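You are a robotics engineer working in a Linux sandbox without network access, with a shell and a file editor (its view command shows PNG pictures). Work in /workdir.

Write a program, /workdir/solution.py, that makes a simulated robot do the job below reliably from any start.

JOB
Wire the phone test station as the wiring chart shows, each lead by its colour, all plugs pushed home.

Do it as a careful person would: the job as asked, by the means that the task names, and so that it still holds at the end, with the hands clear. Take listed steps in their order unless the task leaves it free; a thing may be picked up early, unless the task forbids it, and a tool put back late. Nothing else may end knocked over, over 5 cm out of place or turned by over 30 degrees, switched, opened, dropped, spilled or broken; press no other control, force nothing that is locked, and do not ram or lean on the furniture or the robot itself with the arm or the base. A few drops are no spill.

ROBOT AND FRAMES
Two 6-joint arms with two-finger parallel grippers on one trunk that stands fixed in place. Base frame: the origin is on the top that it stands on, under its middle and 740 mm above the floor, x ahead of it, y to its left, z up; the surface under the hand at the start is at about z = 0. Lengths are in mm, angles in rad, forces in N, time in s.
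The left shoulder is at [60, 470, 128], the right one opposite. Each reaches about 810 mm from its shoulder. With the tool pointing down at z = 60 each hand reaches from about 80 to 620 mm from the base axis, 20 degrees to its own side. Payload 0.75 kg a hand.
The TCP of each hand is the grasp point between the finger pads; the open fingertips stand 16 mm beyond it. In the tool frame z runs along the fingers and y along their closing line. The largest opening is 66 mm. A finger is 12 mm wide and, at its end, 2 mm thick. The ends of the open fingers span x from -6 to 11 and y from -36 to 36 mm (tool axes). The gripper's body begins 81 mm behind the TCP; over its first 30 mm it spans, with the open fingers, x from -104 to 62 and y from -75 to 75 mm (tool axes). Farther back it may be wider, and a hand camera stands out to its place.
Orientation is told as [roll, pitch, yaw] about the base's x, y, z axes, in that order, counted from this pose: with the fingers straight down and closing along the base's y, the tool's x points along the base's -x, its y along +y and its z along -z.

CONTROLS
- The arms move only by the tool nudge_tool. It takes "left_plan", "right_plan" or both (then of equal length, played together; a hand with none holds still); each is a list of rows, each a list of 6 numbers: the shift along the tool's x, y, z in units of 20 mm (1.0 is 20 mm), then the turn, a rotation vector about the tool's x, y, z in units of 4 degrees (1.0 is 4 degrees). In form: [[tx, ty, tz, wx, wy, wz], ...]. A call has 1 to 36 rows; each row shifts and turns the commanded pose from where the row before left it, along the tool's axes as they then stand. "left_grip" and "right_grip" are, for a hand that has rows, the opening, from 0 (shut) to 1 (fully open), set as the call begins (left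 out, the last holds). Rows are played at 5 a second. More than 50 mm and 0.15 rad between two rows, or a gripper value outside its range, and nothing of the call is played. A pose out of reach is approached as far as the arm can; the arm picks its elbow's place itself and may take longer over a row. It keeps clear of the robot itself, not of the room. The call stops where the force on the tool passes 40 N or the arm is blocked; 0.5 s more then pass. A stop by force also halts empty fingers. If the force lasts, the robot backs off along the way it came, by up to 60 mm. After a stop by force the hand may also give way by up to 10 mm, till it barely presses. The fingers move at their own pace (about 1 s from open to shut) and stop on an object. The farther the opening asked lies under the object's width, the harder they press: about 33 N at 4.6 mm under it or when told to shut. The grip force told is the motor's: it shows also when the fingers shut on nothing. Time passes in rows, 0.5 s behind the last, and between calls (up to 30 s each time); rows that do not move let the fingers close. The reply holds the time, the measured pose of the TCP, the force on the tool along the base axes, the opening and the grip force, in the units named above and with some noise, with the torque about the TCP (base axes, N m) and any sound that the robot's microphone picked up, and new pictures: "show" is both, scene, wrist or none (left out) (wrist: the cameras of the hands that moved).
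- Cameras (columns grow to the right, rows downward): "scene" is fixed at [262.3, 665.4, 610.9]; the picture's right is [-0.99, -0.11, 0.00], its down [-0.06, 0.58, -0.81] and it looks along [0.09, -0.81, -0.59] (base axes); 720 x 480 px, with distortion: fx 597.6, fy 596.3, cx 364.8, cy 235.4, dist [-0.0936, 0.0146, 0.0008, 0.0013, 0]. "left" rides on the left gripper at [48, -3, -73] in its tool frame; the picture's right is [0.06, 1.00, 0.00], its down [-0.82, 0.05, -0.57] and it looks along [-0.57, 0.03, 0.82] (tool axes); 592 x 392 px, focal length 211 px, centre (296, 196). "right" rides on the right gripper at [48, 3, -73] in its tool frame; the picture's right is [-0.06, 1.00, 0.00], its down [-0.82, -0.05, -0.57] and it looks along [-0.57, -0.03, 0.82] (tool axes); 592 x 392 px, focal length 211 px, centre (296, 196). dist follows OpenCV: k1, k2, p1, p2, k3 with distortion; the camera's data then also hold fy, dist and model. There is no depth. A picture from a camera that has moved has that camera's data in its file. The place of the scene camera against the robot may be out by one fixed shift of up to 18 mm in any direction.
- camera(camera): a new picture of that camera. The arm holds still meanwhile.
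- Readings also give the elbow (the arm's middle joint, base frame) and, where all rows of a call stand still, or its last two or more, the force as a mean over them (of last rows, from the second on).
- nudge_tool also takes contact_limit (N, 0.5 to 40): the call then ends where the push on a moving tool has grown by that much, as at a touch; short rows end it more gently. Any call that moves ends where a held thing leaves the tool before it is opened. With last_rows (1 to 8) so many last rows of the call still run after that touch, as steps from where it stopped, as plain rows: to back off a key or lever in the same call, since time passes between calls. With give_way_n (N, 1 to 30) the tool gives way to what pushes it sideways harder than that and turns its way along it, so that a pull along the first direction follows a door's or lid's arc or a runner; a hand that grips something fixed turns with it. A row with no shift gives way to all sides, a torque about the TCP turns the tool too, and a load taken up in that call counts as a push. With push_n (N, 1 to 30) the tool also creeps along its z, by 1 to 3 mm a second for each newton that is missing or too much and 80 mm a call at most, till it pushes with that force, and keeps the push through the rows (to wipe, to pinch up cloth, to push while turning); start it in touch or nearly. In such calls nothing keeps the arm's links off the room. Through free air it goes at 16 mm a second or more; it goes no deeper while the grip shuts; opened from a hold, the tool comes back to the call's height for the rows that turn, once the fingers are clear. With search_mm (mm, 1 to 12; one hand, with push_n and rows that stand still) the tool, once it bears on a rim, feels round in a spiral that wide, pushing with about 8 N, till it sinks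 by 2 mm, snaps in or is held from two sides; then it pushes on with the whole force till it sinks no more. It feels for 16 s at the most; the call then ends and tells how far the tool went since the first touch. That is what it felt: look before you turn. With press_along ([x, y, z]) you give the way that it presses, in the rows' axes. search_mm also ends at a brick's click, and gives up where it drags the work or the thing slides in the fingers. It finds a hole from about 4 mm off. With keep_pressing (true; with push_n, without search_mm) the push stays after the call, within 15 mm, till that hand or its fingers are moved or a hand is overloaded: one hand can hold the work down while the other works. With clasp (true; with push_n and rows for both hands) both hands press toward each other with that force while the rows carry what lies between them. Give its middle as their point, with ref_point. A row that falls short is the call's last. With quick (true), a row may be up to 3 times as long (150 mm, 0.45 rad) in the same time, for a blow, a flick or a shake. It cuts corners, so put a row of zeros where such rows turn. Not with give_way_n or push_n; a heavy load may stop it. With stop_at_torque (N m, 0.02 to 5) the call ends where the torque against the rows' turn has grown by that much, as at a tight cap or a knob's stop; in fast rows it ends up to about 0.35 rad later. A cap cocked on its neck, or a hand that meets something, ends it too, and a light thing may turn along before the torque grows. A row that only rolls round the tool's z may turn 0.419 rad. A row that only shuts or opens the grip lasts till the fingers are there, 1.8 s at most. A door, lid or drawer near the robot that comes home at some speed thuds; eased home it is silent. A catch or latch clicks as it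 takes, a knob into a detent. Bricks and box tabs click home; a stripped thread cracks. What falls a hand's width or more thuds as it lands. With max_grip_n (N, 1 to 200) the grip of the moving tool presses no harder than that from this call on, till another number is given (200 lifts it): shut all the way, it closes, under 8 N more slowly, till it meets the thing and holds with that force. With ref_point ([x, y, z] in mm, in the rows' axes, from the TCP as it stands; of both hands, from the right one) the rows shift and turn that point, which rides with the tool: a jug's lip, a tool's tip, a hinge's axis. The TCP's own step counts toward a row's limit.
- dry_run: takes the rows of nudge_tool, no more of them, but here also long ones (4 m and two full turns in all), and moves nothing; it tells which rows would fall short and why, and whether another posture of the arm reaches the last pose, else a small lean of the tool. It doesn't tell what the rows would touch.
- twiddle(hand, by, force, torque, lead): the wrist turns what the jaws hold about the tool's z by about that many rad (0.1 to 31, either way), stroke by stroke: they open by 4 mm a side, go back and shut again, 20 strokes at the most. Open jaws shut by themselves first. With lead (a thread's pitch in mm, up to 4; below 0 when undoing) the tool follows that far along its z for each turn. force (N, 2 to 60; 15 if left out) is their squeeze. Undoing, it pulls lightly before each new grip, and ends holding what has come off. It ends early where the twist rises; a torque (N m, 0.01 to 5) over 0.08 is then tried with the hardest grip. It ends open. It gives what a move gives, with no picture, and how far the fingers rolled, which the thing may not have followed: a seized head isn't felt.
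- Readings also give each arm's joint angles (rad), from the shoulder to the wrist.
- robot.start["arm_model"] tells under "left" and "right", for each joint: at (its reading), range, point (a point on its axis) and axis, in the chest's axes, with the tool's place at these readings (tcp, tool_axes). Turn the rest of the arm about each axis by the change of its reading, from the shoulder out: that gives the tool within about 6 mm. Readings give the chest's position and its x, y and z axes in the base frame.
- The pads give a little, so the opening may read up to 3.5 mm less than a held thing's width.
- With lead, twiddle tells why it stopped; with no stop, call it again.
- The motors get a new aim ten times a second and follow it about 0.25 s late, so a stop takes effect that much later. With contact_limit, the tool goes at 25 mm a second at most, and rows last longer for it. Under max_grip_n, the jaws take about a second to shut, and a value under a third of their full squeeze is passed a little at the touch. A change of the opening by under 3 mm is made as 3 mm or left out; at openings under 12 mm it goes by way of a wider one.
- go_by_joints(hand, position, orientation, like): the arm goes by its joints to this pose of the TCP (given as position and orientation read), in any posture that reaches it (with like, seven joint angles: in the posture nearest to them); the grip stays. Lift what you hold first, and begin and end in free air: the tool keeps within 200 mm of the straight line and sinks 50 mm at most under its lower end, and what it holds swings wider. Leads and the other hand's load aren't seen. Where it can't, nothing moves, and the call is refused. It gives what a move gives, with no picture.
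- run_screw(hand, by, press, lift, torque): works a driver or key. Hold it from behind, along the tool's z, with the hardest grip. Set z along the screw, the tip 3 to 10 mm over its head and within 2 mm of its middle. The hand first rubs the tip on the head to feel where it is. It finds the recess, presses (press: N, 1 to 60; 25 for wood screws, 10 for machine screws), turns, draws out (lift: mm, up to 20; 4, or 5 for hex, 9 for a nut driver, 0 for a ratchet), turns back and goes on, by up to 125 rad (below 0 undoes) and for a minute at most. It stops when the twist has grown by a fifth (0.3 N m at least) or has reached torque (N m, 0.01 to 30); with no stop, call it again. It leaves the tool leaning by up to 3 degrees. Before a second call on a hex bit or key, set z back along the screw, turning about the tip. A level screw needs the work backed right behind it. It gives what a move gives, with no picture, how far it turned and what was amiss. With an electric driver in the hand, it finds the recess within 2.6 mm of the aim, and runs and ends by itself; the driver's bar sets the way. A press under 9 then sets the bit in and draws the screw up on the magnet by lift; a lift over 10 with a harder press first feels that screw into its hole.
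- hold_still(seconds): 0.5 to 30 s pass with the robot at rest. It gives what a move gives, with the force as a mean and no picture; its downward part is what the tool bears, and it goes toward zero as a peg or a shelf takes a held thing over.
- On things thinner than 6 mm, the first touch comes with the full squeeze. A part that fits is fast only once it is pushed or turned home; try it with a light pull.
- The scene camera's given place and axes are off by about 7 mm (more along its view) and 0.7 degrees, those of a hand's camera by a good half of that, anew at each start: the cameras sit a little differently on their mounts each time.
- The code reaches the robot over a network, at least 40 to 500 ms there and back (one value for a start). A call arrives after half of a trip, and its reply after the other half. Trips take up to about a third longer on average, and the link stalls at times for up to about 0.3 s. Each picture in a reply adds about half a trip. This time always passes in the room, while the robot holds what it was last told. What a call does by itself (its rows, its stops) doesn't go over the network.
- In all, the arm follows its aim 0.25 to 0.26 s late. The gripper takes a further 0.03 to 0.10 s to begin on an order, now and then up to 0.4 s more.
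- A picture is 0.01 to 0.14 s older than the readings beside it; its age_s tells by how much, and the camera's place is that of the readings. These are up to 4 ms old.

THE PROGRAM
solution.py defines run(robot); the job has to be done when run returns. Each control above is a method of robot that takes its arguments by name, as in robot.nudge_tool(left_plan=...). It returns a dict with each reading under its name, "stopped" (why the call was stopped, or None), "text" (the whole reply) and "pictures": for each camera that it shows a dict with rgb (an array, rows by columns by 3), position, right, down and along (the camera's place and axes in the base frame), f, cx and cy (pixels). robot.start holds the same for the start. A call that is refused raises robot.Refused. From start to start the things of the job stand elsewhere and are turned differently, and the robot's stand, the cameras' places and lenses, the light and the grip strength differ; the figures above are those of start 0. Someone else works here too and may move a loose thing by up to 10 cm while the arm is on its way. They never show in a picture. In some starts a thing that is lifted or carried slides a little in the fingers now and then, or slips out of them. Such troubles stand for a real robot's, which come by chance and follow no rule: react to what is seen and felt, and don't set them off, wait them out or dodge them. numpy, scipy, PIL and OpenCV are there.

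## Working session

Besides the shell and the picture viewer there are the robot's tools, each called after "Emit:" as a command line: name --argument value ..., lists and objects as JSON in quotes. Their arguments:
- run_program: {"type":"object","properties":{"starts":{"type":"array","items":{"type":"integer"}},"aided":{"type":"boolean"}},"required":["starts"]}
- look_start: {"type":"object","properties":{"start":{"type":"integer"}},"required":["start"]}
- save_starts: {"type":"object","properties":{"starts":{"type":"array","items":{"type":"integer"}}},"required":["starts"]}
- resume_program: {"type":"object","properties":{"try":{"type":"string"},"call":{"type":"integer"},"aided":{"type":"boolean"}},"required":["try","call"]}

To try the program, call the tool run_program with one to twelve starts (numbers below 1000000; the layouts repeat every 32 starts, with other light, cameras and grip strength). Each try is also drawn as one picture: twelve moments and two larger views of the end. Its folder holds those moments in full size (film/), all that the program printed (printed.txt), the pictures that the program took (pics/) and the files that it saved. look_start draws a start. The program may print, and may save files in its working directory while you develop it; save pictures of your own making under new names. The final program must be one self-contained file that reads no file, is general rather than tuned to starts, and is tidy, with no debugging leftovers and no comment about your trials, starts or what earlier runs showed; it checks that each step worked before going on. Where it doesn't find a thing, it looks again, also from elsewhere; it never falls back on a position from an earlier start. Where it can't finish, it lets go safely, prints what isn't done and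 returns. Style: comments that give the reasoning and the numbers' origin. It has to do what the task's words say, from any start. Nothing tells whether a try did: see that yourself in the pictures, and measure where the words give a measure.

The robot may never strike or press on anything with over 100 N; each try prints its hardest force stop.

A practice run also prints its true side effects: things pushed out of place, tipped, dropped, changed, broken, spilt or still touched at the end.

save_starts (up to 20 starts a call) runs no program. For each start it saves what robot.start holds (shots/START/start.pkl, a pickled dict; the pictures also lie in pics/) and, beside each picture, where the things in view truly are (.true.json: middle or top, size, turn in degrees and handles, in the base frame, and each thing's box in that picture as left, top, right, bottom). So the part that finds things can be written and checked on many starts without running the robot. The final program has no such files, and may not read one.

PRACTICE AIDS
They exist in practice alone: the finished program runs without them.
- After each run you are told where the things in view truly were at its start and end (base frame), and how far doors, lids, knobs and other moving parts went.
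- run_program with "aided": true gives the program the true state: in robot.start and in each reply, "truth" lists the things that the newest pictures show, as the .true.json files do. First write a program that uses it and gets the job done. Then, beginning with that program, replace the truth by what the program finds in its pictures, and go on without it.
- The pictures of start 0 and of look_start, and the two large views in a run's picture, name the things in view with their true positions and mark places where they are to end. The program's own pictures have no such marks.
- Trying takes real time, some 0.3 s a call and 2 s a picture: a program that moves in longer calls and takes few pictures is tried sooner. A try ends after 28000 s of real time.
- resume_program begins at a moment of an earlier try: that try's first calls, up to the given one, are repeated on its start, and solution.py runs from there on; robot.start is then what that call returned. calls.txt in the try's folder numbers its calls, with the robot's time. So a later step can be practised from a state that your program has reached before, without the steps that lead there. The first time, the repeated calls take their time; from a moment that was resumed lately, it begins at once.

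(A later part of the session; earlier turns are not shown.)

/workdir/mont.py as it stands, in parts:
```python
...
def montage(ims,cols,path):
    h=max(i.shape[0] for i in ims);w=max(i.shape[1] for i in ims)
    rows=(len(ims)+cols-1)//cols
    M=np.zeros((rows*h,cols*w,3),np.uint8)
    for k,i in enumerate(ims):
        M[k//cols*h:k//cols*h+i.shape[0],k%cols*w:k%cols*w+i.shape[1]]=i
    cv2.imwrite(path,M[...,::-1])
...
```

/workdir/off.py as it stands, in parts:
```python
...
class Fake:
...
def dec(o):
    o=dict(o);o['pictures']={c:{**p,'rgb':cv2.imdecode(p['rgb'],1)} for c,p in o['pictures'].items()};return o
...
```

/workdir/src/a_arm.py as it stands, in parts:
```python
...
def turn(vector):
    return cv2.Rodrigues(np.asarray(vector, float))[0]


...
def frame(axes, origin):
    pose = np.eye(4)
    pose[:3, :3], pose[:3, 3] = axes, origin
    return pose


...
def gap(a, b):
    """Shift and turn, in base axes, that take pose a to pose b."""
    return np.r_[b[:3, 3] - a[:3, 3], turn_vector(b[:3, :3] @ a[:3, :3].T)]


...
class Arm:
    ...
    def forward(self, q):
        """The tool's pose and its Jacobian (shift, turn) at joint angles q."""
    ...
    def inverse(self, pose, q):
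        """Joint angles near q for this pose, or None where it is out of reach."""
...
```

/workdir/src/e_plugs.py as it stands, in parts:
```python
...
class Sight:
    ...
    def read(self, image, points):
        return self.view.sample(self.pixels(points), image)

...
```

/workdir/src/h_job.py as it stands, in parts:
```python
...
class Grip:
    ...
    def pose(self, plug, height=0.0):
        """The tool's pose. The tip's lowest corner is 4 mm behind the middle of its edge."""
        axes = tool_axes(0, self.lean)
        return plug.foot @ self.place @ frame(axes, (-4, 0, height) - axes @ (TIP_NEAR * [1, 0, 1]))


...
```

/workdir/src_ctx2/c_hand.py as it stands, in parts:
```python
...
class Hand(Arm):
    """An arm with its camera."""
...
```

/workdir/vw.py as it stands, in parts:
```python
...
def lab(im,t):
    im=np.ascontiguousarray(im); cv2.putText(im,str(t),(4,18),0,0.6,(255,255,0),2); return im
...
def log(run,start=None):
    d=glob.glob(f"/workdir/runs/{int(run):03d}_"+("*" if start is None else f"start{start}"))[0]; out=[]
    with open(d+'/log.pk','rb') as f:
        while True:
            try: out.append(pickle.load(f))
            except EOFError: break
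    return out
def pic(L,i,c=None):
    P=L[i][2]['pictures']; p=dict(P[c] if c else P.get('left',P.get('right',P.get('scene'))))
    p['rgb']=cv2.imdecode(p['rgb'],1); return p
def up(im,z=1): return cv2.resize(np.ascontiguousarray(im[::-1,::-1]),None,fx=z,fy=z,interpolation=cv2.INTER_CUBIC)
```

```bash
cd /workdir; grep -v "saw\|look" runs/013_start0/notes.txt | cut -c1-170 | head -150
```

```text
8 yellow computer READER [339.  68.] -9 merit 0.88 crossed 0 ('left', 0.5)
   hover 9 0.96 [ 0.9 -0.4 -0.3  1.3  0.5  0.5] (163, 187)
   close 11 0.98 [ 1.8 -0.2 -1.7 -0.2  0.4  0.1]
   down [-0.8  0.4  1.2]
   shut 15 15.8 [0.6 1.7 1.4]
   held 15 [1.0, 1.0] [-0.5 -0.  -0.4  0.   2.   0. ] 15.8
   free 16 273 0.0
   held 17 [1.0, 1.0] [-0.1  0.  -0.1 -0.   1.2  0.1] 15.8
   socket 0.8 (33, 36) [-0.  -0.5  0.1]
   held 18 [1.0, 1.0] [ 0.   0.   0.  -0.  -0.1 -0. ] 15.8
   socket 0.75 (55, 59) [0.  0.  0.1]
   nose [-4.4 -0.2 -0.8]
   push 20 [ 0.1 -0.2 -0.6  0.9  3.1 -0.7] snap [9.3, 0.9, 1.0] stopped in row 3 (left hand): it sank and bears again, or is held from two sides
23 yellow battery reader LINK [334.  -1.] -38 merit 0.84 crossed 0 ('left', 0.5)
   hover 24 0.93 [-0.3  0.   0.1  0.3  0.1 -0.1] (205, 243)
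   close 26 0.97 [ 0.1 -0.2  0.1 -0.1  0.   0.1]
   down [ 0.2  0.7 -0.5]
   shut 29 11.3 [ 0.7  0.9 -0.5]
   held 29 [1.0, 1.0] [ 0.8 -0.1 -0.   0.   1.   0.1] 11.3
   free 30 166 0.0
   held 31 [1.0, 1.0] [-0.1  0.  -0.1  0.   0.5 -0.1] 11.3
   socket 0.93 (29, 39) [-0.  -1.   0.6]
   held 32 [1.0, 1.0] [0.  0.1 0.  0.  0.2 0. ] 11.3
   socket 0.87 (44, 50) None
   nose [-5.3 -1.   0. ]
   push 34 [-0.3  0.9 -0.6  0.6  4.8 -0.5] snap [7.7, 2.9, 3.1] stopped in row 3 (left hand): it sank and bears again, or is held from two sides
40 blue meter IN [ 411. -142.] 29 merit 0.81 crossed 0 ('right', 0.5)
   hover 41 0.95 [0.5 0.8 0.  1.7 1.4 0.6] (155, 179)
   close 43 0.96 [-0.4 -0.2  0.5  1.   2.2 -0.1]
   down [ 0.3  0.3 -0. ]
   shut 46 11.3 [-1.   3.5 -0. ]
   held 46 [1.0, 1.0] [-0.2 -0.1  0.   0.   2.   0.1] 11.3
   free 47 166 0.0
   held 48 [1.0, 1.0] [ 0.  0. -0. -0.  2. -0.] 11.3
   socket 0.92 (52, 66) [0. 0. 0.]
   held 49 [0.79, 0.79] [ 0.3  0.   0.5  0.  -5.3  0.1] 11.3
   socket 0.15 (64, 75) None
   nose [-4.7  1.7 -1. ]
   nose [-3.8 -0.   0.1]
   push 52 [-1.5  0.5 -0.4 -0.8  4.7  1. ] snap [7.5, -0.6, 0.5] stopped in row 3 (right hand): it sank and bears again, or is held from two side
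55 blue charger POWER [378. -82.] 35 merit 0.86 crossed 0 ('right', 0.5)
   hover 56 0.92 [ 0.6  0.8 -0.2 -0.1  0.3 -0.8] (174, 197)
   close 58 0.99 [ 0.9  0.6 -0.8  1.   1.1  0.1]
   down [0.7 1.2 0.9]
   shut 61 15.8 [1.  1.2 0.9]
   held 61 [0.93, 0.93] [-1.4  0.1 -0.2  0.   1.8 -0.2] 15.8
   free 62 261 0.0
   held 63 [0.85, 0.85] [-0.2  0.1 -0.4  0.1  3.7 -0. ] 15.8
   socket 0.99 (36, 40) [-0.  -0.1 -0.5]
   held 64 [1.0, 1.0] [ 0.  -0.1  0.  -0.  -1.2  0.1] 15.8
   socket 0.95 (48, 52) [ 0.   0.1 -0.1]
   nose [-3.9  0.8  0.3]
   push 66 [-1.2  0.2  0.2 -0.6  3.4  0.1] snap [8.8, -0.4, 0.9] stopped in row 3 (right hand): it sank and bears again, or is held from two side
70 black computer PHONE [393. 204.] 8 merit 0.89 crossed 0 ('left', 0.5)
   hover 71 0.91 [ 0.7 -0.1 -0.1 -0.2  0.2 -0.4] (122, 146)
   close 73 0.76 [ 1.   0.1 -1.  -0.2  0.7  0.1]
   down [ 2.3 -1.1  1. ]
   shut 77 15.8 [ 2.9 -0.4  1.2]
   held 77 [1.0, 1.0] [-0.8  0.1 -0.5  0.   2.2 -0.1] 15.8
   free 78 267 0.0
   held 79 [1.0, 1.0] [-0.1 -0.1 -0.2  0.   1.  -0. ] 15.8
   socket 0.74 (36, 45) [-0.  -0.3  0.1]
   held 80 [0.81, 0.81] [ 0.1  0.   0.2 -0.  -4.9  0.1] 15.8
   socket 0.26 (66, 70) None
   nose [-3.8 -0.2  1.5]
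   nose [-4.5  1.5 -2.5]
   nose [-3.6  1.5 -1.6]
   push 84 [-5.1  0.2  1.5  0.7  2.7  0.1]  [2.9, 0.3, 0.6] 
   held 85 [0.77, 0.35] [-0.4 -0.1 -0.7  0.1  8.5  0.2] 15.8
   socket 0.35 (62, 66) None
   nose [-0.4  7.8  0.2]
   nose [0.3 5.6 2.5]
   nose [0.9 3.8 4.1]
   push 89 [ 0.9 -0.   0.4  0.7  3.7 -1.6] snap [9.8, -1.1, -1.1] stopped in row 3 (left hand): it sank and bears again, or is held from two sides
101 black pink phone [405. 133.] 30 merit 0.73 crossed 48 None
   shift grip left 0.05 [-39.   0.] 3.9 41
   spot [348. -30.] 0
   hover 103 0.81 [ 0.3  0.1  0.1  0.   0.1 -0.1] (125, 146)
   down [ 0.6 -0.8 -0.5]
   shut 107 3.2 [ 0.4 -0.4 -0.5]
118 black pink phone [368.  68.] 20 merit 0.72 crossed 65 ('right', 0.5)
   shift grip left 0.05 [-39.   1.] 8.3 41
   spot [348.   0.] 0
   hover 121 0.7 [2.2 0.2 0.  0.7 0.6 1.9] (149, 169)
   down [ 1.4  0.3 -0.7]
   shut 126 3.1 [ 1.1 -0.4 -0.5]
133 black pink phone [350.  15.] -6 merit 0.82 crossed 0 ('right', 0.5)
   hover 134 0.7 [ 0.7 -0.5 -0.   0.7  0.   2.3] (173, 196)
   close 136 0.61 [-0.7  0.7  0.3  1.5 -0.1  1. ]
   down [-0.3  1.3 -0.2]
   shut 139 11.3 [-0.1 -0.  -0.4]
   held 139 [0.58, 0.58] [ 0.1  0.5 -0.   0.  -0.1 -0.4] 11.3
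   free 140 166 0.0
   held 141 [0.0, 0.27] [ 3.2  0.3  4.7  0.   1.3 -0.2] 11.3
   socket 0.97 (61, 75) [-0.  -0.3 -0. ]
   held 142 [0.0, 0.75] [ 1.8  0.5  2.6  0.   1.3 -0.4] 11.3
   socket 0.85 (72, 79) None
   nose [-2.8  1.3  0.8]
   nose [-3.2 -1.6  0.3]
   nose [-2.8 -0.5  0.4]
   push 146 [  8.1  11.5 -11.   -1.1   5.    1.2]  [13.5, 7.7, -8.0] stopped in row 3 (right hand): it sank and bears again, or is held from two side
   held 147 [0.45, 0.69] [ 1.5 -0.1  2.6 -0.1 -2.1  0.1] 11.3
   socket 0.95 (74, 80) [0.  0.3 0.2]
   nose [-4.   2.   4.3]
   nose [-3.9  0.4  1.3]
   push 150 [ 2.1  6.4 -3.3  0.5  1.8  0.9]  [0.2, 2.7, -1.0] 
   held 151 [0.62, 0.62] [-0.7  0.2 -1.2 -0.  -0.  -0.2] 11.3
   socket 0.73 (61, 71) None
   nose [ 0.6 -0.9  5.3]
   nose [0.6 0.1 5.9]
   nose [0.8 1.4 5.3]
   push 155 [-0.7  0.8  5.9  0.5  2.9  1.6]  [2.9, -3.2, 2.1] 
SETBACK 155 the plug doesn't go in
160 black pink phone [396. -50.] 9 merit 0.77 crossed 0 ('right', 0.5)
   hover 161 0.81 [-0.1  0.3  0.   5.5  1.6 -0.2] (144, 172)
   close 163 0.73 [ 1.2  0.1 -0.6  1.1  1.3 -0.1]
   down [ 0.3 -1.6  0.5]
   shut 166 11.3 [-0.1  0.2  0.7]
   held 166 [0.64, 0.64] [-1.3 -0.1 -0.   0.   0.3  0.2] 11.3
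   free 167 169 0.0
   held 168 [0.12, 0.45] [ 1.5 -0.1  2.2  0.   0.7  0.1] 11.3
   socket 0.97 (59, 74) None
   held 169 [0.18, 1.0] [ 1.8 -0.1  2.7 -0.  -1.1  0.1] 11.3
   socket 0.93 (71, 78) None
   nose [-4.1 -0.2 -0.5]
   push 171 [ 5.7  2.6 -8.9 -1.   5.2  1.3]  [10.8, -0.7, -5.5] stopped in row 3 (right hand): it sank and bears again, or is held from two side
   held 172 [0.89, 0.77] [-0.9  0.  -1.3  0.1  6.1 -0.1] 11.3
   socket 0.4 (74, 81) None
   nose [-3.5  5.6  3.3]
   nose [-3.1  4.6  2.6]
   nose [-1.9  2.8  3. ]
   push 176 [  6.3  -3.5 -10.2  -0.1   3.    1.5]  [10.8, -10.3, -9.8] stopped in row 3 (right hand): it sank and bears again, or is held from two side
   held 177 [1.0, 1.0] [-0.3  0.  -0.5 -0.   1.5  0. ] 11.3
   socket 0.95 (69, 79) [0.  0.3 0.1]
   nose [-2.5  4.2  1.7]
   nose [-4.5  2.  -1.1]
   nose [-4.4  0.  -1.3]
   push 181 [ 1.6  2.6 -5.8 -1.2  2.4  1.1]  [6.0, -0.5, -2.4] stopped in row 3 (right hand): it sank and bears again, or is held from two side
SETBACK 181 the plug doesn't go in
186 black pink phone [378. -95.] -23 merit 0.85 crossed 0 ('right', 0.5)
   hover 187 0.79 [ 0.2  0.5 -0.   0.9 -0.3 -0.1] (165, 175)
   close 189 0.65 [ 0.3  0.1  0.1  2.6 -0.5  0.9]
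   down [0.3 0.5 0.2]
   shut 192 11.3 [-0.2 -0.6  0.1]
   held 192 [0.57, 0.57] [-1.7 -0.3 -0.   0.1  0.1  0.2] 11.3
   free 193 165 0.0
   held 194 [0.2, 0.2] [-0.3 -0.1 -0.4 -0.  -1.2  0.1] 11.3
   socket 0.96 (59, 75) [-0.  -0.4 -0.1]
   held 195 [0.23, 0.91] [ 1.8 -0.3  2.7 -0.  -3.4  0.2] 11.3
   socket 0.95 (65, 75) None
```

View /workdir/runs/013_start0/film.png

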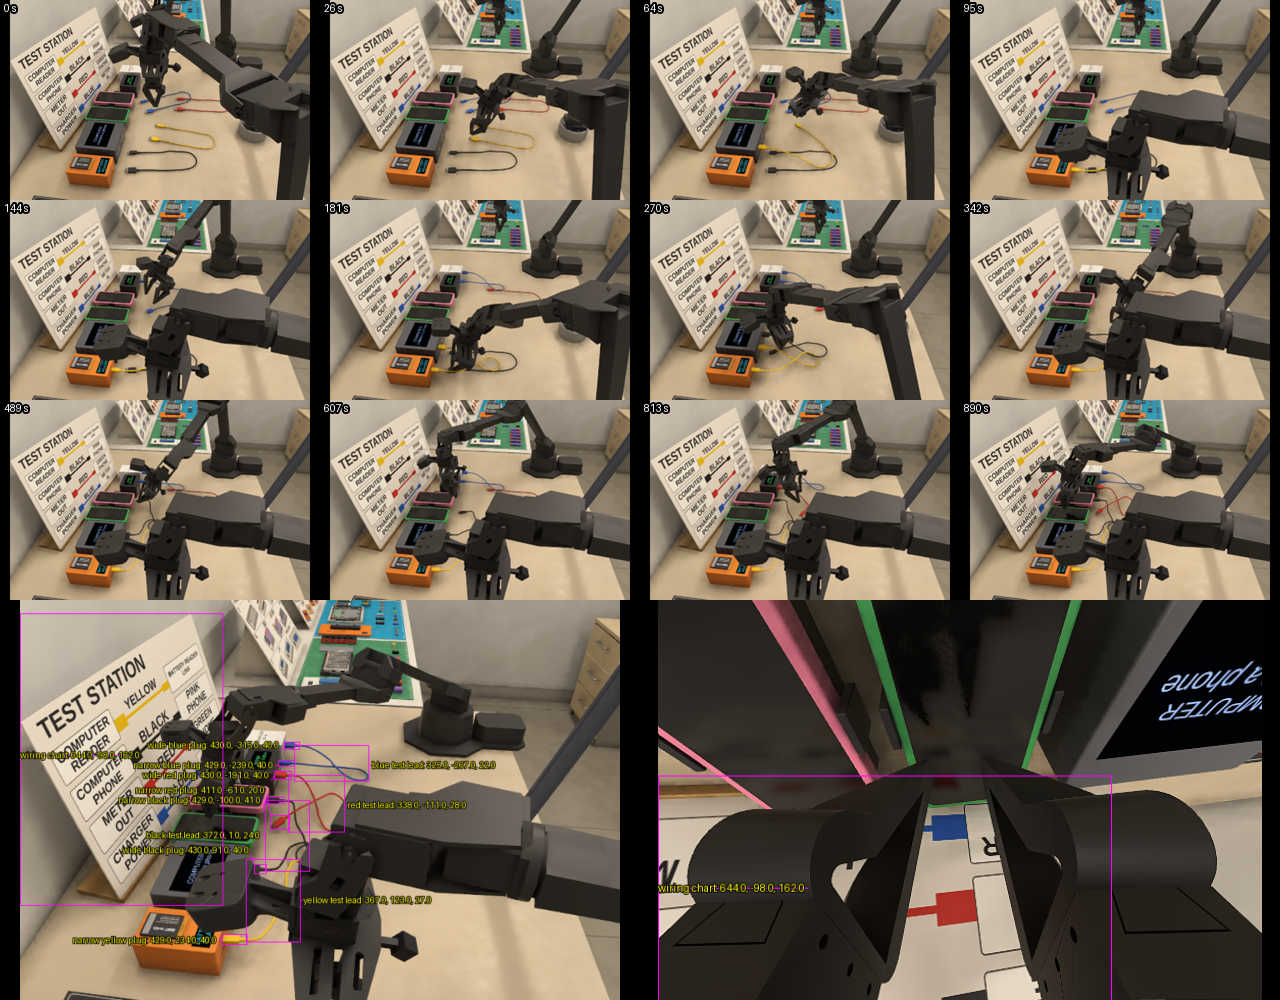

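```bash
cd /workdir; grep -v "saw\|look\|hover\|close\|down\|free" runs/013_start0/notes.txt | cut -c1-130 | tail -n +106 | head -70; cat > show.py <<'EOF'
import sys
from off import *
def sheet(run,start,idx,box=None,z=1.0,cols=4,path='view/a.png',gamma=0.7):
    L=log(run,start); ims=[]
    for i in idx:
        if i>=len(L) or not L[i][2].get('pictures'): continue
        im=up(pic(L,i)['rgb'])
        if box: im=im[box[1]:box[3],box[0]:box[2]]
        im=np.uint8((im/255.)**gamma*255)
        ims.append(lab(cv2.resize(im,None,fx=z,fy=z,interpolation=cv2.INTER_CUBIC if z>1 else cv2.INTER_AREA),i))
    montage(ims,cols,path)
if __name__=='__main__':
    a=sys.argv; idx=[]
    for w in a[3].split(','):
        idx+=list(range(int(w.split('-')[0]),int(w.split('-')[1])+1)) if '-' in w else [int(w)]
    if len(a)>4 and a[4]=='c': sheet(int(a[1]),int(a[2]),idx,(216,130,376,290),2.0,4)
    elif len(a)>4 and a[4]=='f': sheet(int(a[1]),int(a[2]),idx,None,1.0,2)
    else: sheet(int(a[1]),int(a[2]),idx,None,0.7,3)
EOF
python3 show.py 13 0 48,49,79,80,85,139,140,141,142,147,168,169 c
```

```text
   push 181 [ 1.6  2.6 -5.8 -1.2  2.4  1.1]  [6.0, -0.5, -2.4] stopped in row 3 (right hand): it sank and bears again, or is held 
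SETBACK 181 the plug doesn't go in
186 black pink phone [378. -95.] -23 merit 0.85 crossed 0 ('right', 0.5)
   shut 192 11.3 [-0.2 -0.6  0.1]
   held 192 [0.57, 0.57] [-1.7 -0.3 -0.   0.1  0.1  0.2] 11.3
   held 194 [0.2, 0.2] [-0.3 -0.1 -0.4 -0.  -1.2  0.1] 11.3
   socket 0.96 (59, 75) [-0.  -0.4 -0.1]
   held 195 [0.23, 0.91] [ 1.8 -0.3  2.7 -0.  -3.4  0.2] 11.3
   socket 0.95 (65, 75) None
   nose [-3.7  1.1  0.1]
   push 197 [ 7.3  5.1 -9.5 -1.1  5.4  1.9]  [11.5, 1.8, -7.2] stopped in row 3 (right hand): it sank and bears again, or is held 
   held 198 [0.36, 0.75] [ 1.6  0.1  2.2  0.  -1.9 -0.1] 11.3
   socket 0.94 (67, 78) None
   nose [-3.9 -0.3  1.2]
   push 200 [ 8.6  0.  -6.1  0.   4.2  1.8]  [4.5, -3.2, -3.8] 
   held 201 [0.91, 0.91] [-1.3  0.  -1.8 -0.   0.7 -0. ] 11.3
   socket 0.64 (58, 63) None
   nose [  9.6 -13.3  -1.2]
   nose [  9.5 -14.8  -1.2]
   nose [  9.5 -14.9  -1.2]
   push 205 [  8.2 -13.1  -8.2   1.4   0.4  -0.2]  [4.6, -2.1, -6.3] 
SETBACK 205 the plug doesn't go in
SETBACK 209 stopped in row 3 (right hand): the force on the tool passed its limit at 43 N (the readings are from after the stop); 
213 black pink phone [407. -69.] 11 merit 0.63 crossed 0 ('right', 0.5)
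   shut 219 11.3 [0.7 0.3 0.8]
   held 219 [0.81, 0.69] [-3.  -0.2 -0.2 -0.  -0.1  0.3] 11.3
   held 221 [0.62, 0.62] [-0.2  0.1 -0.3 -0.  -1.8 -0.1] 11.3
   socket 0.97 (60, 74) None
   held 222 [0.59, 1.0] [ 2.3 -0.2  3.  -0.  -3.9  0.2] 11.3
   socket 0.91 (70, 79) None
   nose [-4.6  3.3  1.4]
   nose [-3.5  1.1  0.7]
   push 225 [ 3.   3.7 -9.1 -1.   4.1  2.1]  [8.4, -2.3, -6.7] stopped in row 3 (right hand): it sank and bears again, or is held 
   held 226 [0.62, 0.67] [-0.3  0.2 -0.4  0.1 -0.4 -0.1] 11.3
   socket 0.9 (71, 79) None
   nose [-5.3 -2.4  6.1]
   nose [-4.3 -0.7  1.9]
   nose [-3.7 -0.3  0. ]
   push 230 [ 2.5  0.5 -9.4 -1.8  4.2  1.5]  [8.0, -1.5, -7.7] stopped in row 3 (right hand): it sank and bears again, or is held 
   held 231 [0.62, 0.67] [-0.   0.   0.   0.1 -0.1  0. ] 11.3
   socket 0.93 (64, 77) None
   nose [-4.3 -2.7 -0.6]
   nose [-3.9 -1.8 -0.2]
   nose [-3.9 -0.5 -0.3]
   push 235 [ 2.5  0.1 -9.2 -1.5  4.3  1.7]  [7.8, -2.0, -7.1] stopped in row 3 (right hand): it sank and bears again, or is held 
SETBACK 235 the plug doesn't go in
240 black pink phone [ 379. -103.] -18 merit 0.87 crossed 0 ('right', 0.5)
   shut 246 11.3 [ 0.  -0.9  0.2]
   held 246 [0.79, 0.79] [-0.7 -0.3 -0.   0.1  0.3  0.3] 11.3
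   held 248 [0.36, 0.29] [-0.   0.1 -0.1  0.  -1.2  0. ] 11.3
   socket 0.96 (56, 74) [0.  0.1 0. ]
   held 249 [1.0, 1.0] [ 1.1 -0.   1.6 -0.  -0.4  0. ] 11.3
   socket 0.93 (72, 76) None
   nose [-3.9  0.2 -0.7]
   push 251 [ 2.5  0.2  0.2 -1.   2.8  2.2] snap [6.7, -3.1, 1.8] stopped in row 3 (right hand): it sank and bears again, or is he
254 red meter OUT [ 264. -104.] 12 merit 0.92 crossed 0 ('right', 0.5)
   shut 261 15.8 [ 2.5 -2.8  1.8]
   held 261 [0.92, 0.93] [-0.1 -0.  -0.4  0.   2.9 -0. ] 15.8
   held 263 [0.85, 0.85] [-0.   0.1 -0.1  0.   1.5 -0. ] 15.8
   socket 0.88 (40, 59) [ 0.   0.4 -0.2]
   held 264 [1.0, 1.0] [ 0.  -0.1 -0.  -0.  -0.4 -0. ] 15.8
   socket 0.38 (62, 80) None
   nose [-4.   0.4  0.3]
   push 266 [-0.6  0.4 -0.  -0.5  3.4  0.4] snap [9.3, -0.5, 0.5] stopped in row 3 (right hand): it sank and bears again, or is he
274 red green phone [ 311. -278.] -44 merit 0.82 crossed 116 ('right', 0.5)
   shift grip right 0.05 [-43.   0.] 4.6 41
   spot [333. -75.] 0
   shut 280 1.8 [ 0.3 -1.2 -0.4]
286 red green phone [329. -69.] 67 merit 0.88 crossed 0 ('right', 0.5)
   shut 292 11.3 [ 4.  -1.4 -1.2]
```

View /workdir/view/a.png

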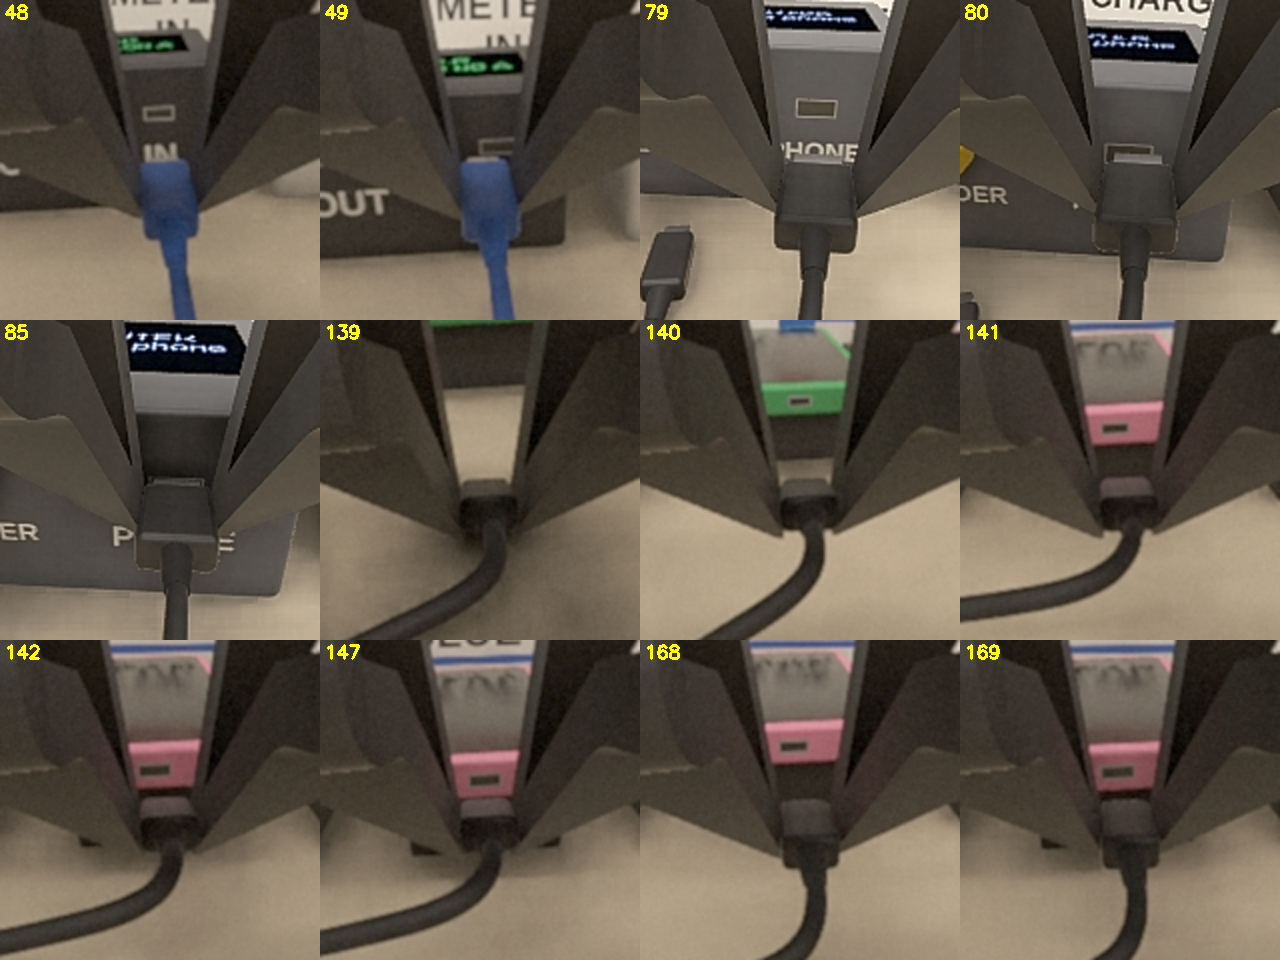

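```bash
cd /workdir; tail -22 runs/013_start0/notes.txt | cut -c1-220; cat > t3.py <<'EOF'
from off import *
L=log(13,0)
for n in (83,84,85,86,149,150,151,209):
    name,k,o=L[n]
    s='left' if 'left_plan' in k else 'right'
    print(n,{a:b for a,b in k.items() if 'plan' not in a},np.sum(k[s+'_plan'],0)*[20,20,20,4,4,4],len(k[s+'_plan']),o['t'],o[s+'_position'],o[s+'_contact_force'])
    print('    ',[l for l in o['text'].split('\n') if not l.startswith(('left_','right_','chest','t:','left j','right j'))])
for n in range(296,310):
    name,k,o=L[n]
    s='left' if 'left_plan' in k else 'right'
    print(n,{a:b for a,b in k.items() if 'plan' not in a},np.sum(k[s+'_plan'],0)*[20,20,20,4,4,4],len(k[s+'_plan']),o['t'],o[s+'_position'],o[s+'_joint angles'],o[s+'_contact_force'],o['stopped'])
EOF
python3 t3.py
```

```text
   held 295 [1.0, 1.0] [ 0.2 -0.1  0.4  0.  -1.7  0.1] 11.3
   socket 0.77 (46, 65) None
   nose [-5.4 -0.7 -1.1]
   push 297 [-1.   7.1 -7.4 -1.1  3.5  2.2]  [6.8, 2.2, -4.1] stopped in row 3 (right hand): it sank and bears again, or is held from two side
   held 298 [1.0, 1.0] [-0.3  0.2 -0.5  0.1  1.5 -0.2] 11.3
   socket 0.91 (52, 75) None
   nose [-4.6 -0.8  4.1]
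   nose [-5.5 -0.1  0.7]
   push 301 [-6.2 -1.8 -0.   0.1  2.3  5.4]  [1.6, -4.6, 0.4] 
   held 302 [0.9, 0.9] [ 0.1 -0.2  0.3  0.  -2.1  0.2] 11.3
   socket 0.1 (56, 81) None
   nose [ 33.2 -32.4  16.7]
   nose [ 14.3 -10.4  12.2]
   nose [10.6 -9.6 11.9]
   push 306 [59.7 -1.6 11.6  4.3  8.8  1.8]  [54.0, -2.4, 2.9] 
SETBACK 306 the plug doesn't go in
SETBACK 309 the arm can't get there
SETBACK 309 the arm can't get there
SETBACK 309 the arm can't get there
SETBACK 309 the arm can't get there
SETBACK 309 the arm can't get there
SETBACK 309 the arm can't get there
83 {} [-1.01 -0.77 -0.92  0.09 -0.1  -0.06] 5 199.7 [422.0, 98.8, 51.2] [-2.0, 1.4, -0.6]
     []
84 {'push_n': 27, 'search_mm': 4, 'press_along': [-0.891177963049708, -0.00016143328541016233, 0.4536538461358694]} [0. 0. 0. 0. 0. 0.] 3 217.5 [429.7, 96.8, 54.7] [-13.3, 4.8, 7.7]
     ['the left tool went since the first touch: [2.9, 0.3, 0.6]']
85 {'show': 'wrist'} [14.98 -1.15 -7.61  0.19 -0.34  0.37] 4 219.0 [429.0, 97.9, 53.8] [3.8, -7.2, -1.8]
     []
86 {} [ 3.84  0.75  1.84 -0.86 -9.69 -1.58] 7 221.5 [424.1, 106.2, 52.0] [-0.5, 0.7, -0.2]
     []
149 {} [ 1.02 -0.98  2.42  0.48 -0.14 -0.1 ] 5 373.1 [414.7, -97.0, 53.0] [-0.9, -1.9, 0.4]
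     []
150 {'push_n': 27, 'search_mm': 4, 'press_along': [-0.8840980168086332, -0.005635799780113985, 0.4672675191321138]} [0. 0. 0. 0. 0. 0.] 3 391.6 [427.8, -91.4, 48.6] [-10.0, -1.3, 1.5]
     ['the right tool went since the first touch: [0.2, 2.7, -1.0]']
151 {'show': 'wrist'} [ 11.48   1.16 -14.98  -0.84  -0.5    0.29] 4 393.2 [426.0, -99.4, 51.2] [1.7, 5.1, -5.4]
     []
209 {'show': 'wrist', 'right_grip': 1.0} [-23.25  38.77 -28.98   5.21  32.06  -5.35] 10 601.1 [436.1, -151.9, 54.8] [-4.6, -2.7, 3.5]
     ['stops so far: 1, the hardest at 43 N', 'stopped in row 3 (right hand): the force on the tool passed its limit at 43 N (the readings are from after the stop); the commanded pose is now the measured one']
296 {} [-10.03   1.31   4.12   0.22   1.73  -0.21] 5 835.8 [414.3, 3.1, 54.8] [1.1, 0.747, 0.0, 1.117, -0.609, 1.082, 1.354] [-0.9, -3.6, 0.0] None
297 {'push_n': 27, 'search_mm': 4, 'press_along': [-0.8383149446028443, 0.0006205847379308848, 0.5451859027250369]} [0. 0. 0. 0. 0. 0.] 3 841.1 [426.3, 10.2, 48.9] [1.072, 0.81, 0.0, 1.002, -0.531, 1.122, 1.223] [1.1, 0.8, 0.2] stopped in row 3 (right hand): it sank and bears again, or is held from two sides; the commanded pose is now the measured one
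298 {'show': 'wrist'} [ 15.13  -4.7  -25.85  -0.8   -3.38   2.63] 4 842.6 [402.5, 3.4, 55.3] [1.121, 0.724, 0.0, 1.161, -0.621, 1.073, 1.384] [2.0, 4.2, -1.0] None
299 {} [-10.95  -1.48  14.45   0.68  -1.12  -0.43] 6 844.9 [415.0, 2.7, 60.3] [1.105, 0.73, 0.0, 1.145, -0.642, 1.061, 1.377] [-2.3, -2.5, -0.6] None
300 {} [1.88 0.52 2.37 0.13 0.1  0.01] 5 846.6 [414.1, 3.5, 56.9] [1.107, 0.738, 0.0, 1.14, -0.642, 1.065, 1.382] [-2.1, -3.3, -0.4] None
301 {'push_n': 27, 'search_mm': 4, 'press_along': [-0.8240395855769368, -0.0027255271478283326, 0.5665256683540093]} [0. 0. 0. 0. 0. 0.] 3 864.4 [420.9, 0.3, 56.2] [1.073, 0.71, 0.0, 1.178, -0.585, 0.993, 1.246] [-7.2, 10.1, -5.3] None
302 {'show': 'wrist'} [12.4   3.   -8.39 -0.3  -0.33  0.07] 3 865.8 [419.2, -8.2, 61.5] [1.072, 0.675, 0.0, 1.229, -0.606, 0.983, 1.29] [-7.7, 6.1, -1.8] None
303 {} [3.86 9.19 5.27 2.94 0.5  3.09] 7 868.3 [452.2, -27.1, 72.0] [1.025, 0.719, 0.0, 1.121, -0.63, 1.091, 1.346] [-2.0, -3.1, -0.6] None
304 {} [40.42 28.32 -8.27 -2.36  1.59 -3.47] 17 872.5 [433.2, -6.3, 67.6] [1.066, 0.737, 0.0, 1.103, -0.62, 1.087, 1.342] [-2.0, -6.0, 7.1] None
305 {} [ 6.03 -2.32  4.53  0.51  0.83 -0.06] 10 875.2 [429.6, -5.8, 67.3] [1.072, 0.726, 0.0, 1.122, -0.62, 1.073, 1.344] [-2.2, -6.1, 10.7] None
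306 {'push_n': 27, 'search_mm': 4, 'press_along': [-0.8439326365526569, 4.606125046894327e-05, 0.5364491614679275]} [0. 0. 0. 0. 0. 0.] 3 886.4 [487.8, -0.4, 68.2] [0.925, 0.908, 0.0, 0.717, -0.321, 1.215, 0.997] [-2.5, 0.0, -0.7] None
307 {} [ 6.56 -8.03 53.79 -3.63  9.09  0.01] 12 887.4 [525.4, -11.6, 79.6] [0.841, 1.098, 0.0, 0.295, -0.213, 1.426, 0.852] [-1.6, -1.6, 0.2] None
308 {'right_grip': 0.353030303030303} [0. 0. 0. 0. 0. 0.] 3 888.9 [525.4, -10.4, 79.8] [0.843, 1.103, 0.0, 0.286, -0.209, 1.428, 0.85] [0.4, 0.1, -0.1] None
309 {} [-15.87   1.72 -36.68   0.     0.     0.  ] 2 889.9 [523.4, -12.7, 83.9] [0.843, 1.101, 0.0, 0.272, -0.209, 1.452, 0.845] [-1.4, -1.5, -0.6] None
```

```bash
cd /workdir; cat > lag2.py <<'EOF'
from off import *
def data(run,start):
    L=log(run,start); R=Fake(dec(L[0][2])); out={}
    for side in ('left','right'):
        H=Hand(R,side); aim=H.pose; rec=[]; ok=True; qa=H.q.copy(); way=np.zeros(6)
        for n,(name,k,o) in enumerate(L[1:],1):
            before=H.q.copy(); H.read(o)
            if side+'_plan' not in k: continue
            path=0
            for r in k[side+'_plan']:
                aim=aim@frame(turn(np.radians(r[3:])*4),np.array(r[:3])*20)
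                q2=H.inverse(aim,qa)
                if q2 is None: ok=False; continue
                way=np.where(np.abs(q2-qa)>3e-4,np.sign(q2-qa),way); path+=np.abs(q2-qa); qa=q2
            if o['stopped']: aim=H.pose; qa=H.q.copy(); ok=True; way=np.zeros(6); continue
            if 'push_n' in k: ok=False
            low=H.pose[2,3]<27
            if ok and not low: rec.append((n,qa-H.q,way.copy(),H.q.copy(),H.q-before,H.forward(H.q)[1],path))
        out[side]=rec
    return out
if __name__=='__main__':
  for st in (0,2):
    D=data(13,st)
    for side,rec in D.items():
        print(st,side,len(rec))
        for j in range(6):
            r=[x for x in rec if abs(x[4][j])>0.003 and x[2][j]!=0 and abs(x[1][j])<0.06]
            y=np.array([x[1][j] for x in r]); w=np.array([x[2][j] for x in r]); g=np.array([x[5][2,j]/500 for x in r])
            res=[]
            for A in (np.c_[w*0+1,w],np.c_[w*0+1,w,g],np.c_[w*0+1,w,g,w*g]):
                W=np.ones(len(y))
                for _ in range(10):
                    c=np.linalg.lstsq(A*W[:,None],y*W,rcond=None)[0]; e=y-A@c; W=1/np.sqrt(1+(e/0.002)**2)
                res.append(f"{(c*1000).round(1)} mad {np.median(abs(e))*1000:.2f} p90 {np.percentile(abs(e),90)*1000:.1f}")
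            print('  ',j,len(r),' | '.join(res))
EOF
python3 lag2.py
```

```text
0 left 61
   0 42 [-1.8  2.8] mad 2.42 p90 10.3 | [-1.8  2.8  0. ] mad 2.42 p90 10.3 | [-1.8  2.8  0.   0. ] mad 2.42 p90 10.3
   1 54 [-4.3  9.4] mad 4.07 p90 14.0 | [29.4 10.8 35.5] mad 3.04 p90 10.0 | [ 20.9  -2.2  27.4 -13.4] mad 2.56 p90 8.3
   2 53 [-0.5  8.8] mad 3.96 p90 10.0 | [-15.6   9.5 -25.9] mad 3.84 p90 11.2 | [-12.8  -0.8 -21.6 -17.2] mad 3.33 p90 11.9
   3 46 [2.4 1.8] mad 5.29 p90 16.8 | [  2.4   2.1 -28.2] mad 5.57 p90 14.1 | [  2.6   1.9 -26.9  -9.9] mad 5.34 p90 14.1
   4 52 [-0.5  2.1] mad 3.88 p90 9.6 | [ 0.4  2.6 35.5] mad 2.52 p90 10.0 | [ 0.2  2.3 32.1 -5.3] mad 2.49 p90 10.0
   5 54 [-0.7  3.9] mad 3.41 p90 17.0 | [     -0.1       3.5 -114953.2] mad 4.30 p90 16.5 | [     -0.5       3.2 -133863.   194575.3] mad 4.36 p90 14.0
0 right 146
   0 103 [-1.7  3.5] mad 1.81 p90 4.3 | [-1.7  3.5  0. ] mad 1.81 p90 4.3 | [-1.7  3.5  0.   0. ] mad 1.81 p90 4.3
   1 132 [-3.4  9. ] mad 3.95 p90 10.2 | [12.6  9.2 17. ] mad 3.72 p90 9.8 | [  8.4  -4.4  12.9 -14.8] mad 3.58 p90 9.5
   2 131 [-4.7  8.6] mad 4.10 p90 12.1 | [-0.6  8.2  7. ] mad 3.61 p90 11.9 | [ 0.6  6.4  8.9 -3.1] mad 3.56 p90 12.0
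   3 130 [7.4 0.7] mad 4.86 p90 15.4 | [7.5 0.7 0.6] mad 4.89 p90 15.4 | [ 7.4  0.4 -0.2 -4. ] mad 4.86 p90 15.5
   4 135 [4.3 1.8] mad 4.28 p90 11.8 | [ 4.9  2.2 14.4] mad 4.16 p90 12.5 | [  2.8   0.  -13.1 -32.3] mad 3.94 p90 11.9
   5 129 [-6.6  3.5] mad 4.69 p90 15.1 | [    -5.1      4.5 274475.9] mad 4.28 p90 13.6 | [     -5.7       3.5  229701.5 -131872.2] mad 4.22 p90 13.5
2 left 175
   0 54 [-1.   3.2] mad 2.01 p90 6.8 | [-1.   3.2  0. ] mad 2.01 p90 6.8 | [-1.   3.2  0.   0. ] mad 2.01 p90 6.8
   1 77 [1.4 3.9] mad 3.96 p90 29.4 | [6.  4.7 7.7] mad 4.29 p90 28.1 | [  8.   -4.7  13.8 -17. ] mad 3.13 p90 30.0
   2 68 [-6.4  8.4] mad 4.05 p90 10.6 | [12.1  6.4 34.6] mad 3.75 p90 11.1 | [11.5 24.9 35.7 33.1] mad 3.49 p90 10.9
   3 78 [10.  -1.2] mad 6.31 p90 30.0 | [ 9.6 -0.8 -3.5] mad 6.29 p90 30.2 | [  6.    2.8 -32.1  29.8] mad 6.28 p90 30.5
   4 70 [6.4 1.4] mad 4.35 p90 13.2 | [  6.9   0.6 -16.9] mad 3.39 p90 13.4 | [ 7.5  1.   4.3 24.1] mad 3.53 p90 13.6
   5 62 [-3.4  3.4] mad 4.49 p90 14.8 | [   -0.2     4.1 94568.9] mad 4.75 p90 12.5 | [     0.2      4.6 103660.2  15477.5] mad 4.77 p90 12.1
2 right 139
   0 69 [-2.8  6.1] mad 3.11 p90 19.0 | [-2.8  6.1  0. ] mad 3.11 p90 19.0 | [-2.8  6.1  0.   0. ] mad 3.11 p90 19.0
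   1 82 [3.1 8.3] mad 3.41 p90 12.0 | [11.1  8.7 13.6] mad 3.21 p90 11.4 | [ 16.5   0.2  21.4 -12.8] mad 2.86 p90 9.7
   2 75 [-5.4  8. ] mad 4.26 p90 12.1 | [-12.6   8.1 -12.7] mad 4.61 p90 12.9 | [-16.   16.7 -18.8  15.1] mad 4.15 p90 12.0
   3 89 [8.2 0.9] mad 5.88 p90 37.4 | [ 8.1  1.  -0.2] mad 5.74 p90 37.3 | [  3.5   5.5 -25.5  23.3] mad 6.02 p90 35.3
   4 77 [5.  3.2] mad 3.69 p90 10.7 | [ 3.5  3.  20.5] mad 3.28 p90 10.0 | [ 3.5  3.  20.1 -1.2] mad 3.30 p90 9.9
   5 96 [0.5 0. ] mad 5.04 p90 30.1 | [      3.3       1.8 -233747.5] mad 5.00 p90 29.9 | [      4.6       3.8 -295612.5 -102306.6] mad 4.86 p90 29.1
```

```bash
cd /workdir; cat > lag3.py <<'EOF'
from off import *
import pickle,os
def data(run,start):
    L=log(run,start); R=Fake(dec(L[0][2])); out={}
    for side in ('left','right'):
        H=Hand(R,side); aim=H.pose; rec=[]; qa=H.q.copy(); way=np.zeros(6)
        for n,(name,k,o) in enumerate(L[1:],1):
            before=H.q.copy(); p0=H.pose; H.read(o)
            if side+'_plan' not in k: continue
            for r in k[side+'_plan']:
                aim=aim@frame(turn(np.radians(r[3:])*4),np.array(r[:3])*20)
                q2=H.inverse(aim,qa)
                if q2 is None: continue
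                way=np.where(np.abs(q2-qa)>3e-4,np.sign(q2-qa),way); qa=q2
            if o['stopped']: aim=H.pose; qa=H.q.copy(); way=np.zeros(6); rec.append(('stop',H.pose)); continue
            if 'push_n' in k: break
            if H.pose[2,3]>27: rec.append(('move',H.pose,n,qa-H.q,way.copy(),H.q-before,H.forward(H.q)[1],gap(p0,H.pose)))
        out[side]=rec
    return out
D=[r for a in ((13,0),(13,2),(12,2)) for r in data(*a).values()]
def ev(sE=(3,.015),ssag=.004,walk=300,shalf=.003,hwalk=.0,noise=.0012,grav=0.01,pr=False):
    errs=[];small=[]
    for rec in D:
        x=np.r_[np.zeros(6),.004,.009,.009,.002,.002,.004,np.zeros(6),np.zeros(6)]
        P=np.diag(np.r_[[sE[0]]*3,[sE[1]]*3,[shalf]*6,[ssag]*6,[grav]*6]**2); org=rec[0][1][:3,3]
        for r in rec:
            if r[0]=='stop':
                x[:6]=0;P[:6]=0;P[:,:6]=0;P[:6,:6]=np.diag(np.r_[[sE[0]]*3,[sE[1]]*3]**2);org=r[1][:3,3];continue
            _,pose,n,y,way,dq,J,st=r
            d=min(1,(np.linalg.norm(st[:3])+200*np.linalg.norm(st[3:]))/walk)
            i=np.arange(12,18);P[i,i]+=d*ssag**2*.3;i=np.arange(6,12);P[i,i]+=d*hwalk**2
            A=np.eye(6);A[:3,3:]=-np.cross(np.eye(3),pose[:3,3]-org)
            Hm=np.c_[np.linalg.solve(J,A),np.diag(way),np.eye(6),np.diag(J[2]/500)]
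            use=dq*way>0.001
            e=(y-Hm@x)*use
            c=J@e;(small if np.linalg.norm(st[:3])<30 else errs).append(np.linalg.norm(c[:3]))
            Hm=Hm[use];S=Hm@P@Hm.T+noise**2*np.eye(use.sum());K=P@Hm.T@np.linalg.inv(S);x=x+K@e[use];P=P-K@Hm@P
        if pr: print(x[6:]*1000)
    return np.r_[np.median(errs),np.percentile(errs,90),np.median(small),np.percentile(small,90)].round(2).tolist()
print(ev(pr=True))
for k,vs in dict(sE=[(1,.002),(3,.005),(5,.03)],ssag=[.001,.002,.008],hwalk=[.0005,.001,.002],noise=[.0005,.002],grav=[1e-6,.03]).items():
    for v in vs: print(k,v,ev(**{k:v}))
EOF
python3 lag3.py
```

```text
[  3.97  10.9    8.01   3.48   1.19   5.7  -10.52   5.02  -9.63   2.45   0.05   3.84   0.    26.85  -8.28  19.28  15.38  -0.  ]
[ 3.07 10.54  7.25  0.47  1.44  3.43 -6.3   9.38  5.35  6.88  4.09 -5.68  0.   25.87 24.5  34.7  15.9  -0.01]
[   -0.66    18.67   -31.14     6.46    21.37    78.53  2393.36   948.76  -592.53   690.37  -621.07  1081.2      0.     335.45   216.77  -399.32 -1731.43    -2.27]
[   78.32    48.01    22.94    98.26     5.73    15.53   629.23  1905.54 -1863.08   694.13    -9.02   329.22     0.     708.19  -397.39  -773.63   -55.12     0.17]
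[ 4.95  7.49  9.33  1.5   0.75  3.48 -1.98  7.44  2.34  3.   -0.15 -6.64  0.    8.13 18.04 16.75  7.75  0.  ]
[ 4.59  5.74  7.45  0.25  3.62  3.51 -2.89 -2.66  6.82 -0.13  2.01  2.84  0.    9.97  6.35 20.86  4.29  0.  ]
[13.07, 200.6, 1.48, 3.66]
sE (1, 0.002) [13.68, 200.38, 1.61, 4.15]
sE (3, 0.005) [13.06, 200.6, 1.54, 3.8]
sE (5, 0.03) [13.12, 200.65, 1.48, 3.51]
ssag 0.001 [16.97, 174.72, 1.43, 3.13]
ssag 0.002 [16.23, 187.04, 1.47, 3.3]
ssag 0.008 [11.83, 210.02, 1.54, 3.92]
hwalk 0.0005 [14.73, 172.29, 1.47, 3.7]
hwalk 0.001 [13.27, 179.71, 1.47, 3.87]
hwalk 0.002 [10.05, 188.63, 1.64, 4.28]
noise 0.0005 [13.47, 214.02, 1.49, 3.74]
noise 0.002 [16.54, 186.05, 1.42, 3.64]
grav 1e-06 [15.24, 207.66, 1.46, 4.15]
grav 0.03 [12.91, 200.82, 1.51, 3.54]
```

```bash
cd /workdir; grep -v "saw\|look\|hover\|close\|down\|free\|socket\|nose" runs/013_start2/notes.txt | cut -c1-150 | awk '!/held/ || /, 0\.[0-5]/' | head -120
```

```text
7 yellow computer READER [299. 165.] -10 merit 0.89 crossed 0 ('left', 0.5)
   shut 14 15.7 [2.5 0.9 1.4]
22 yellow battery reader LINK [288.  95.] -11 merit 0.79 crossed 0 ('left', 0.5)
   shut 28 11.3 [ 0.8 -0.7 -0.6]
38 blue meter IN [306. -34.] 7 merit 0.77 crossed 0 ('right', 0.5)
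   shut 44 11.3 [-0.3  0.9  0. ]
53 blue charger POWER [302.  31.] 35 merit 0.68 crossed 0 ('right', 0.5)
   shut 62 15.7 [0.6 0.5 1.1]
   push 67 [-1.3  0.1 -0.3  0.   2.4  0. ] snap [6.6, 0.3, 0.5] stopped in row 3 (right hand): it sank and bears again, or is held from two side
71 red meter OUT [ 207. -188.] 36 merit 0.88 crossed 145 ('right', 0.5)
   shift grip right 0.05 [-40.   0.] 4.0 41
   spot [ 175. -135.] 0
   shut 76 3.2 [-0.4  0.   0.2]
82 red meter OUT [ 169. -125.] 27 merit 0.88 crossed 117 ('right', 0.5)
   shift grip right 0.05 [-44.  -0.] 6.9 41
   spot [ 236. -120.] 0
   shut 88 2.0 [-0.4 -0.   0. ]
94 red meter OUT [ 236. -123.] 1 merit 0.9 crossed 87 ('right', 0.5)
   shift grip right 0.05 [-104.   -3.] 10.4 20
   spot [ 206. -195.] 0
   shut 99 2.3 [-0.7  1.1 -0.8]
105 red meter OUT [ 205. -215.] -8 merit 0.87 crossed 33 ('right', 0.5)
   shut 112 15.9 [1.  2.2 1.1]
122 red green phone [ 210. -241.] -32 merit 0.82 crossed 0 ('right', 0.5)
   shut 128 11.3 [1.7 0.6 0.4]
137 black computer PHONE [288. 305.] -7 merit 0.79 crossed 68 ('left', 0.5)
   shift grip left 0.05 [-40.   0.] 6.2 19
   spot [233. 180.] 0
   shut 143 3.5 [ 1.4 -1.2 -0.2]
149 black computer PHONE [229. 165.] -47 merit 0.61 crossed 35 ('left', 0.5)
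   shift grip left 0.05 [-44.  -0.] 5.2 41
   spot [188. 135.] 0
   shut 154 1.4 [-0.4 -2.7 -0.4]
160 black computer PHONE [186. 129.] -24 merit 0.84 crossed 0 ('left', 0.5)
   shut 168 15.9 [1.2 0.5 0.6]
   push 173 [ 1.   0.  -0.8  1.2  3.3 -0.9] snap [9.0, 0.5, 0.7] stopped in row 3 (left hand): it sank and bears again, or is held from two sides
SETBACK 207 the plug isn't to be seen
SETBACK 239 the plug isn't to be seen
SETBACK 270 the plug isn't to be seen
SETBACK 302 the plug isn't to be seen
SETBACK 334 the plug isn't to be seen
SETBACK 366 the plug isn't to be seen
SETBACK 398 the plug isn't to be seen
SETBACK 430 the plug isn't to be seen
```

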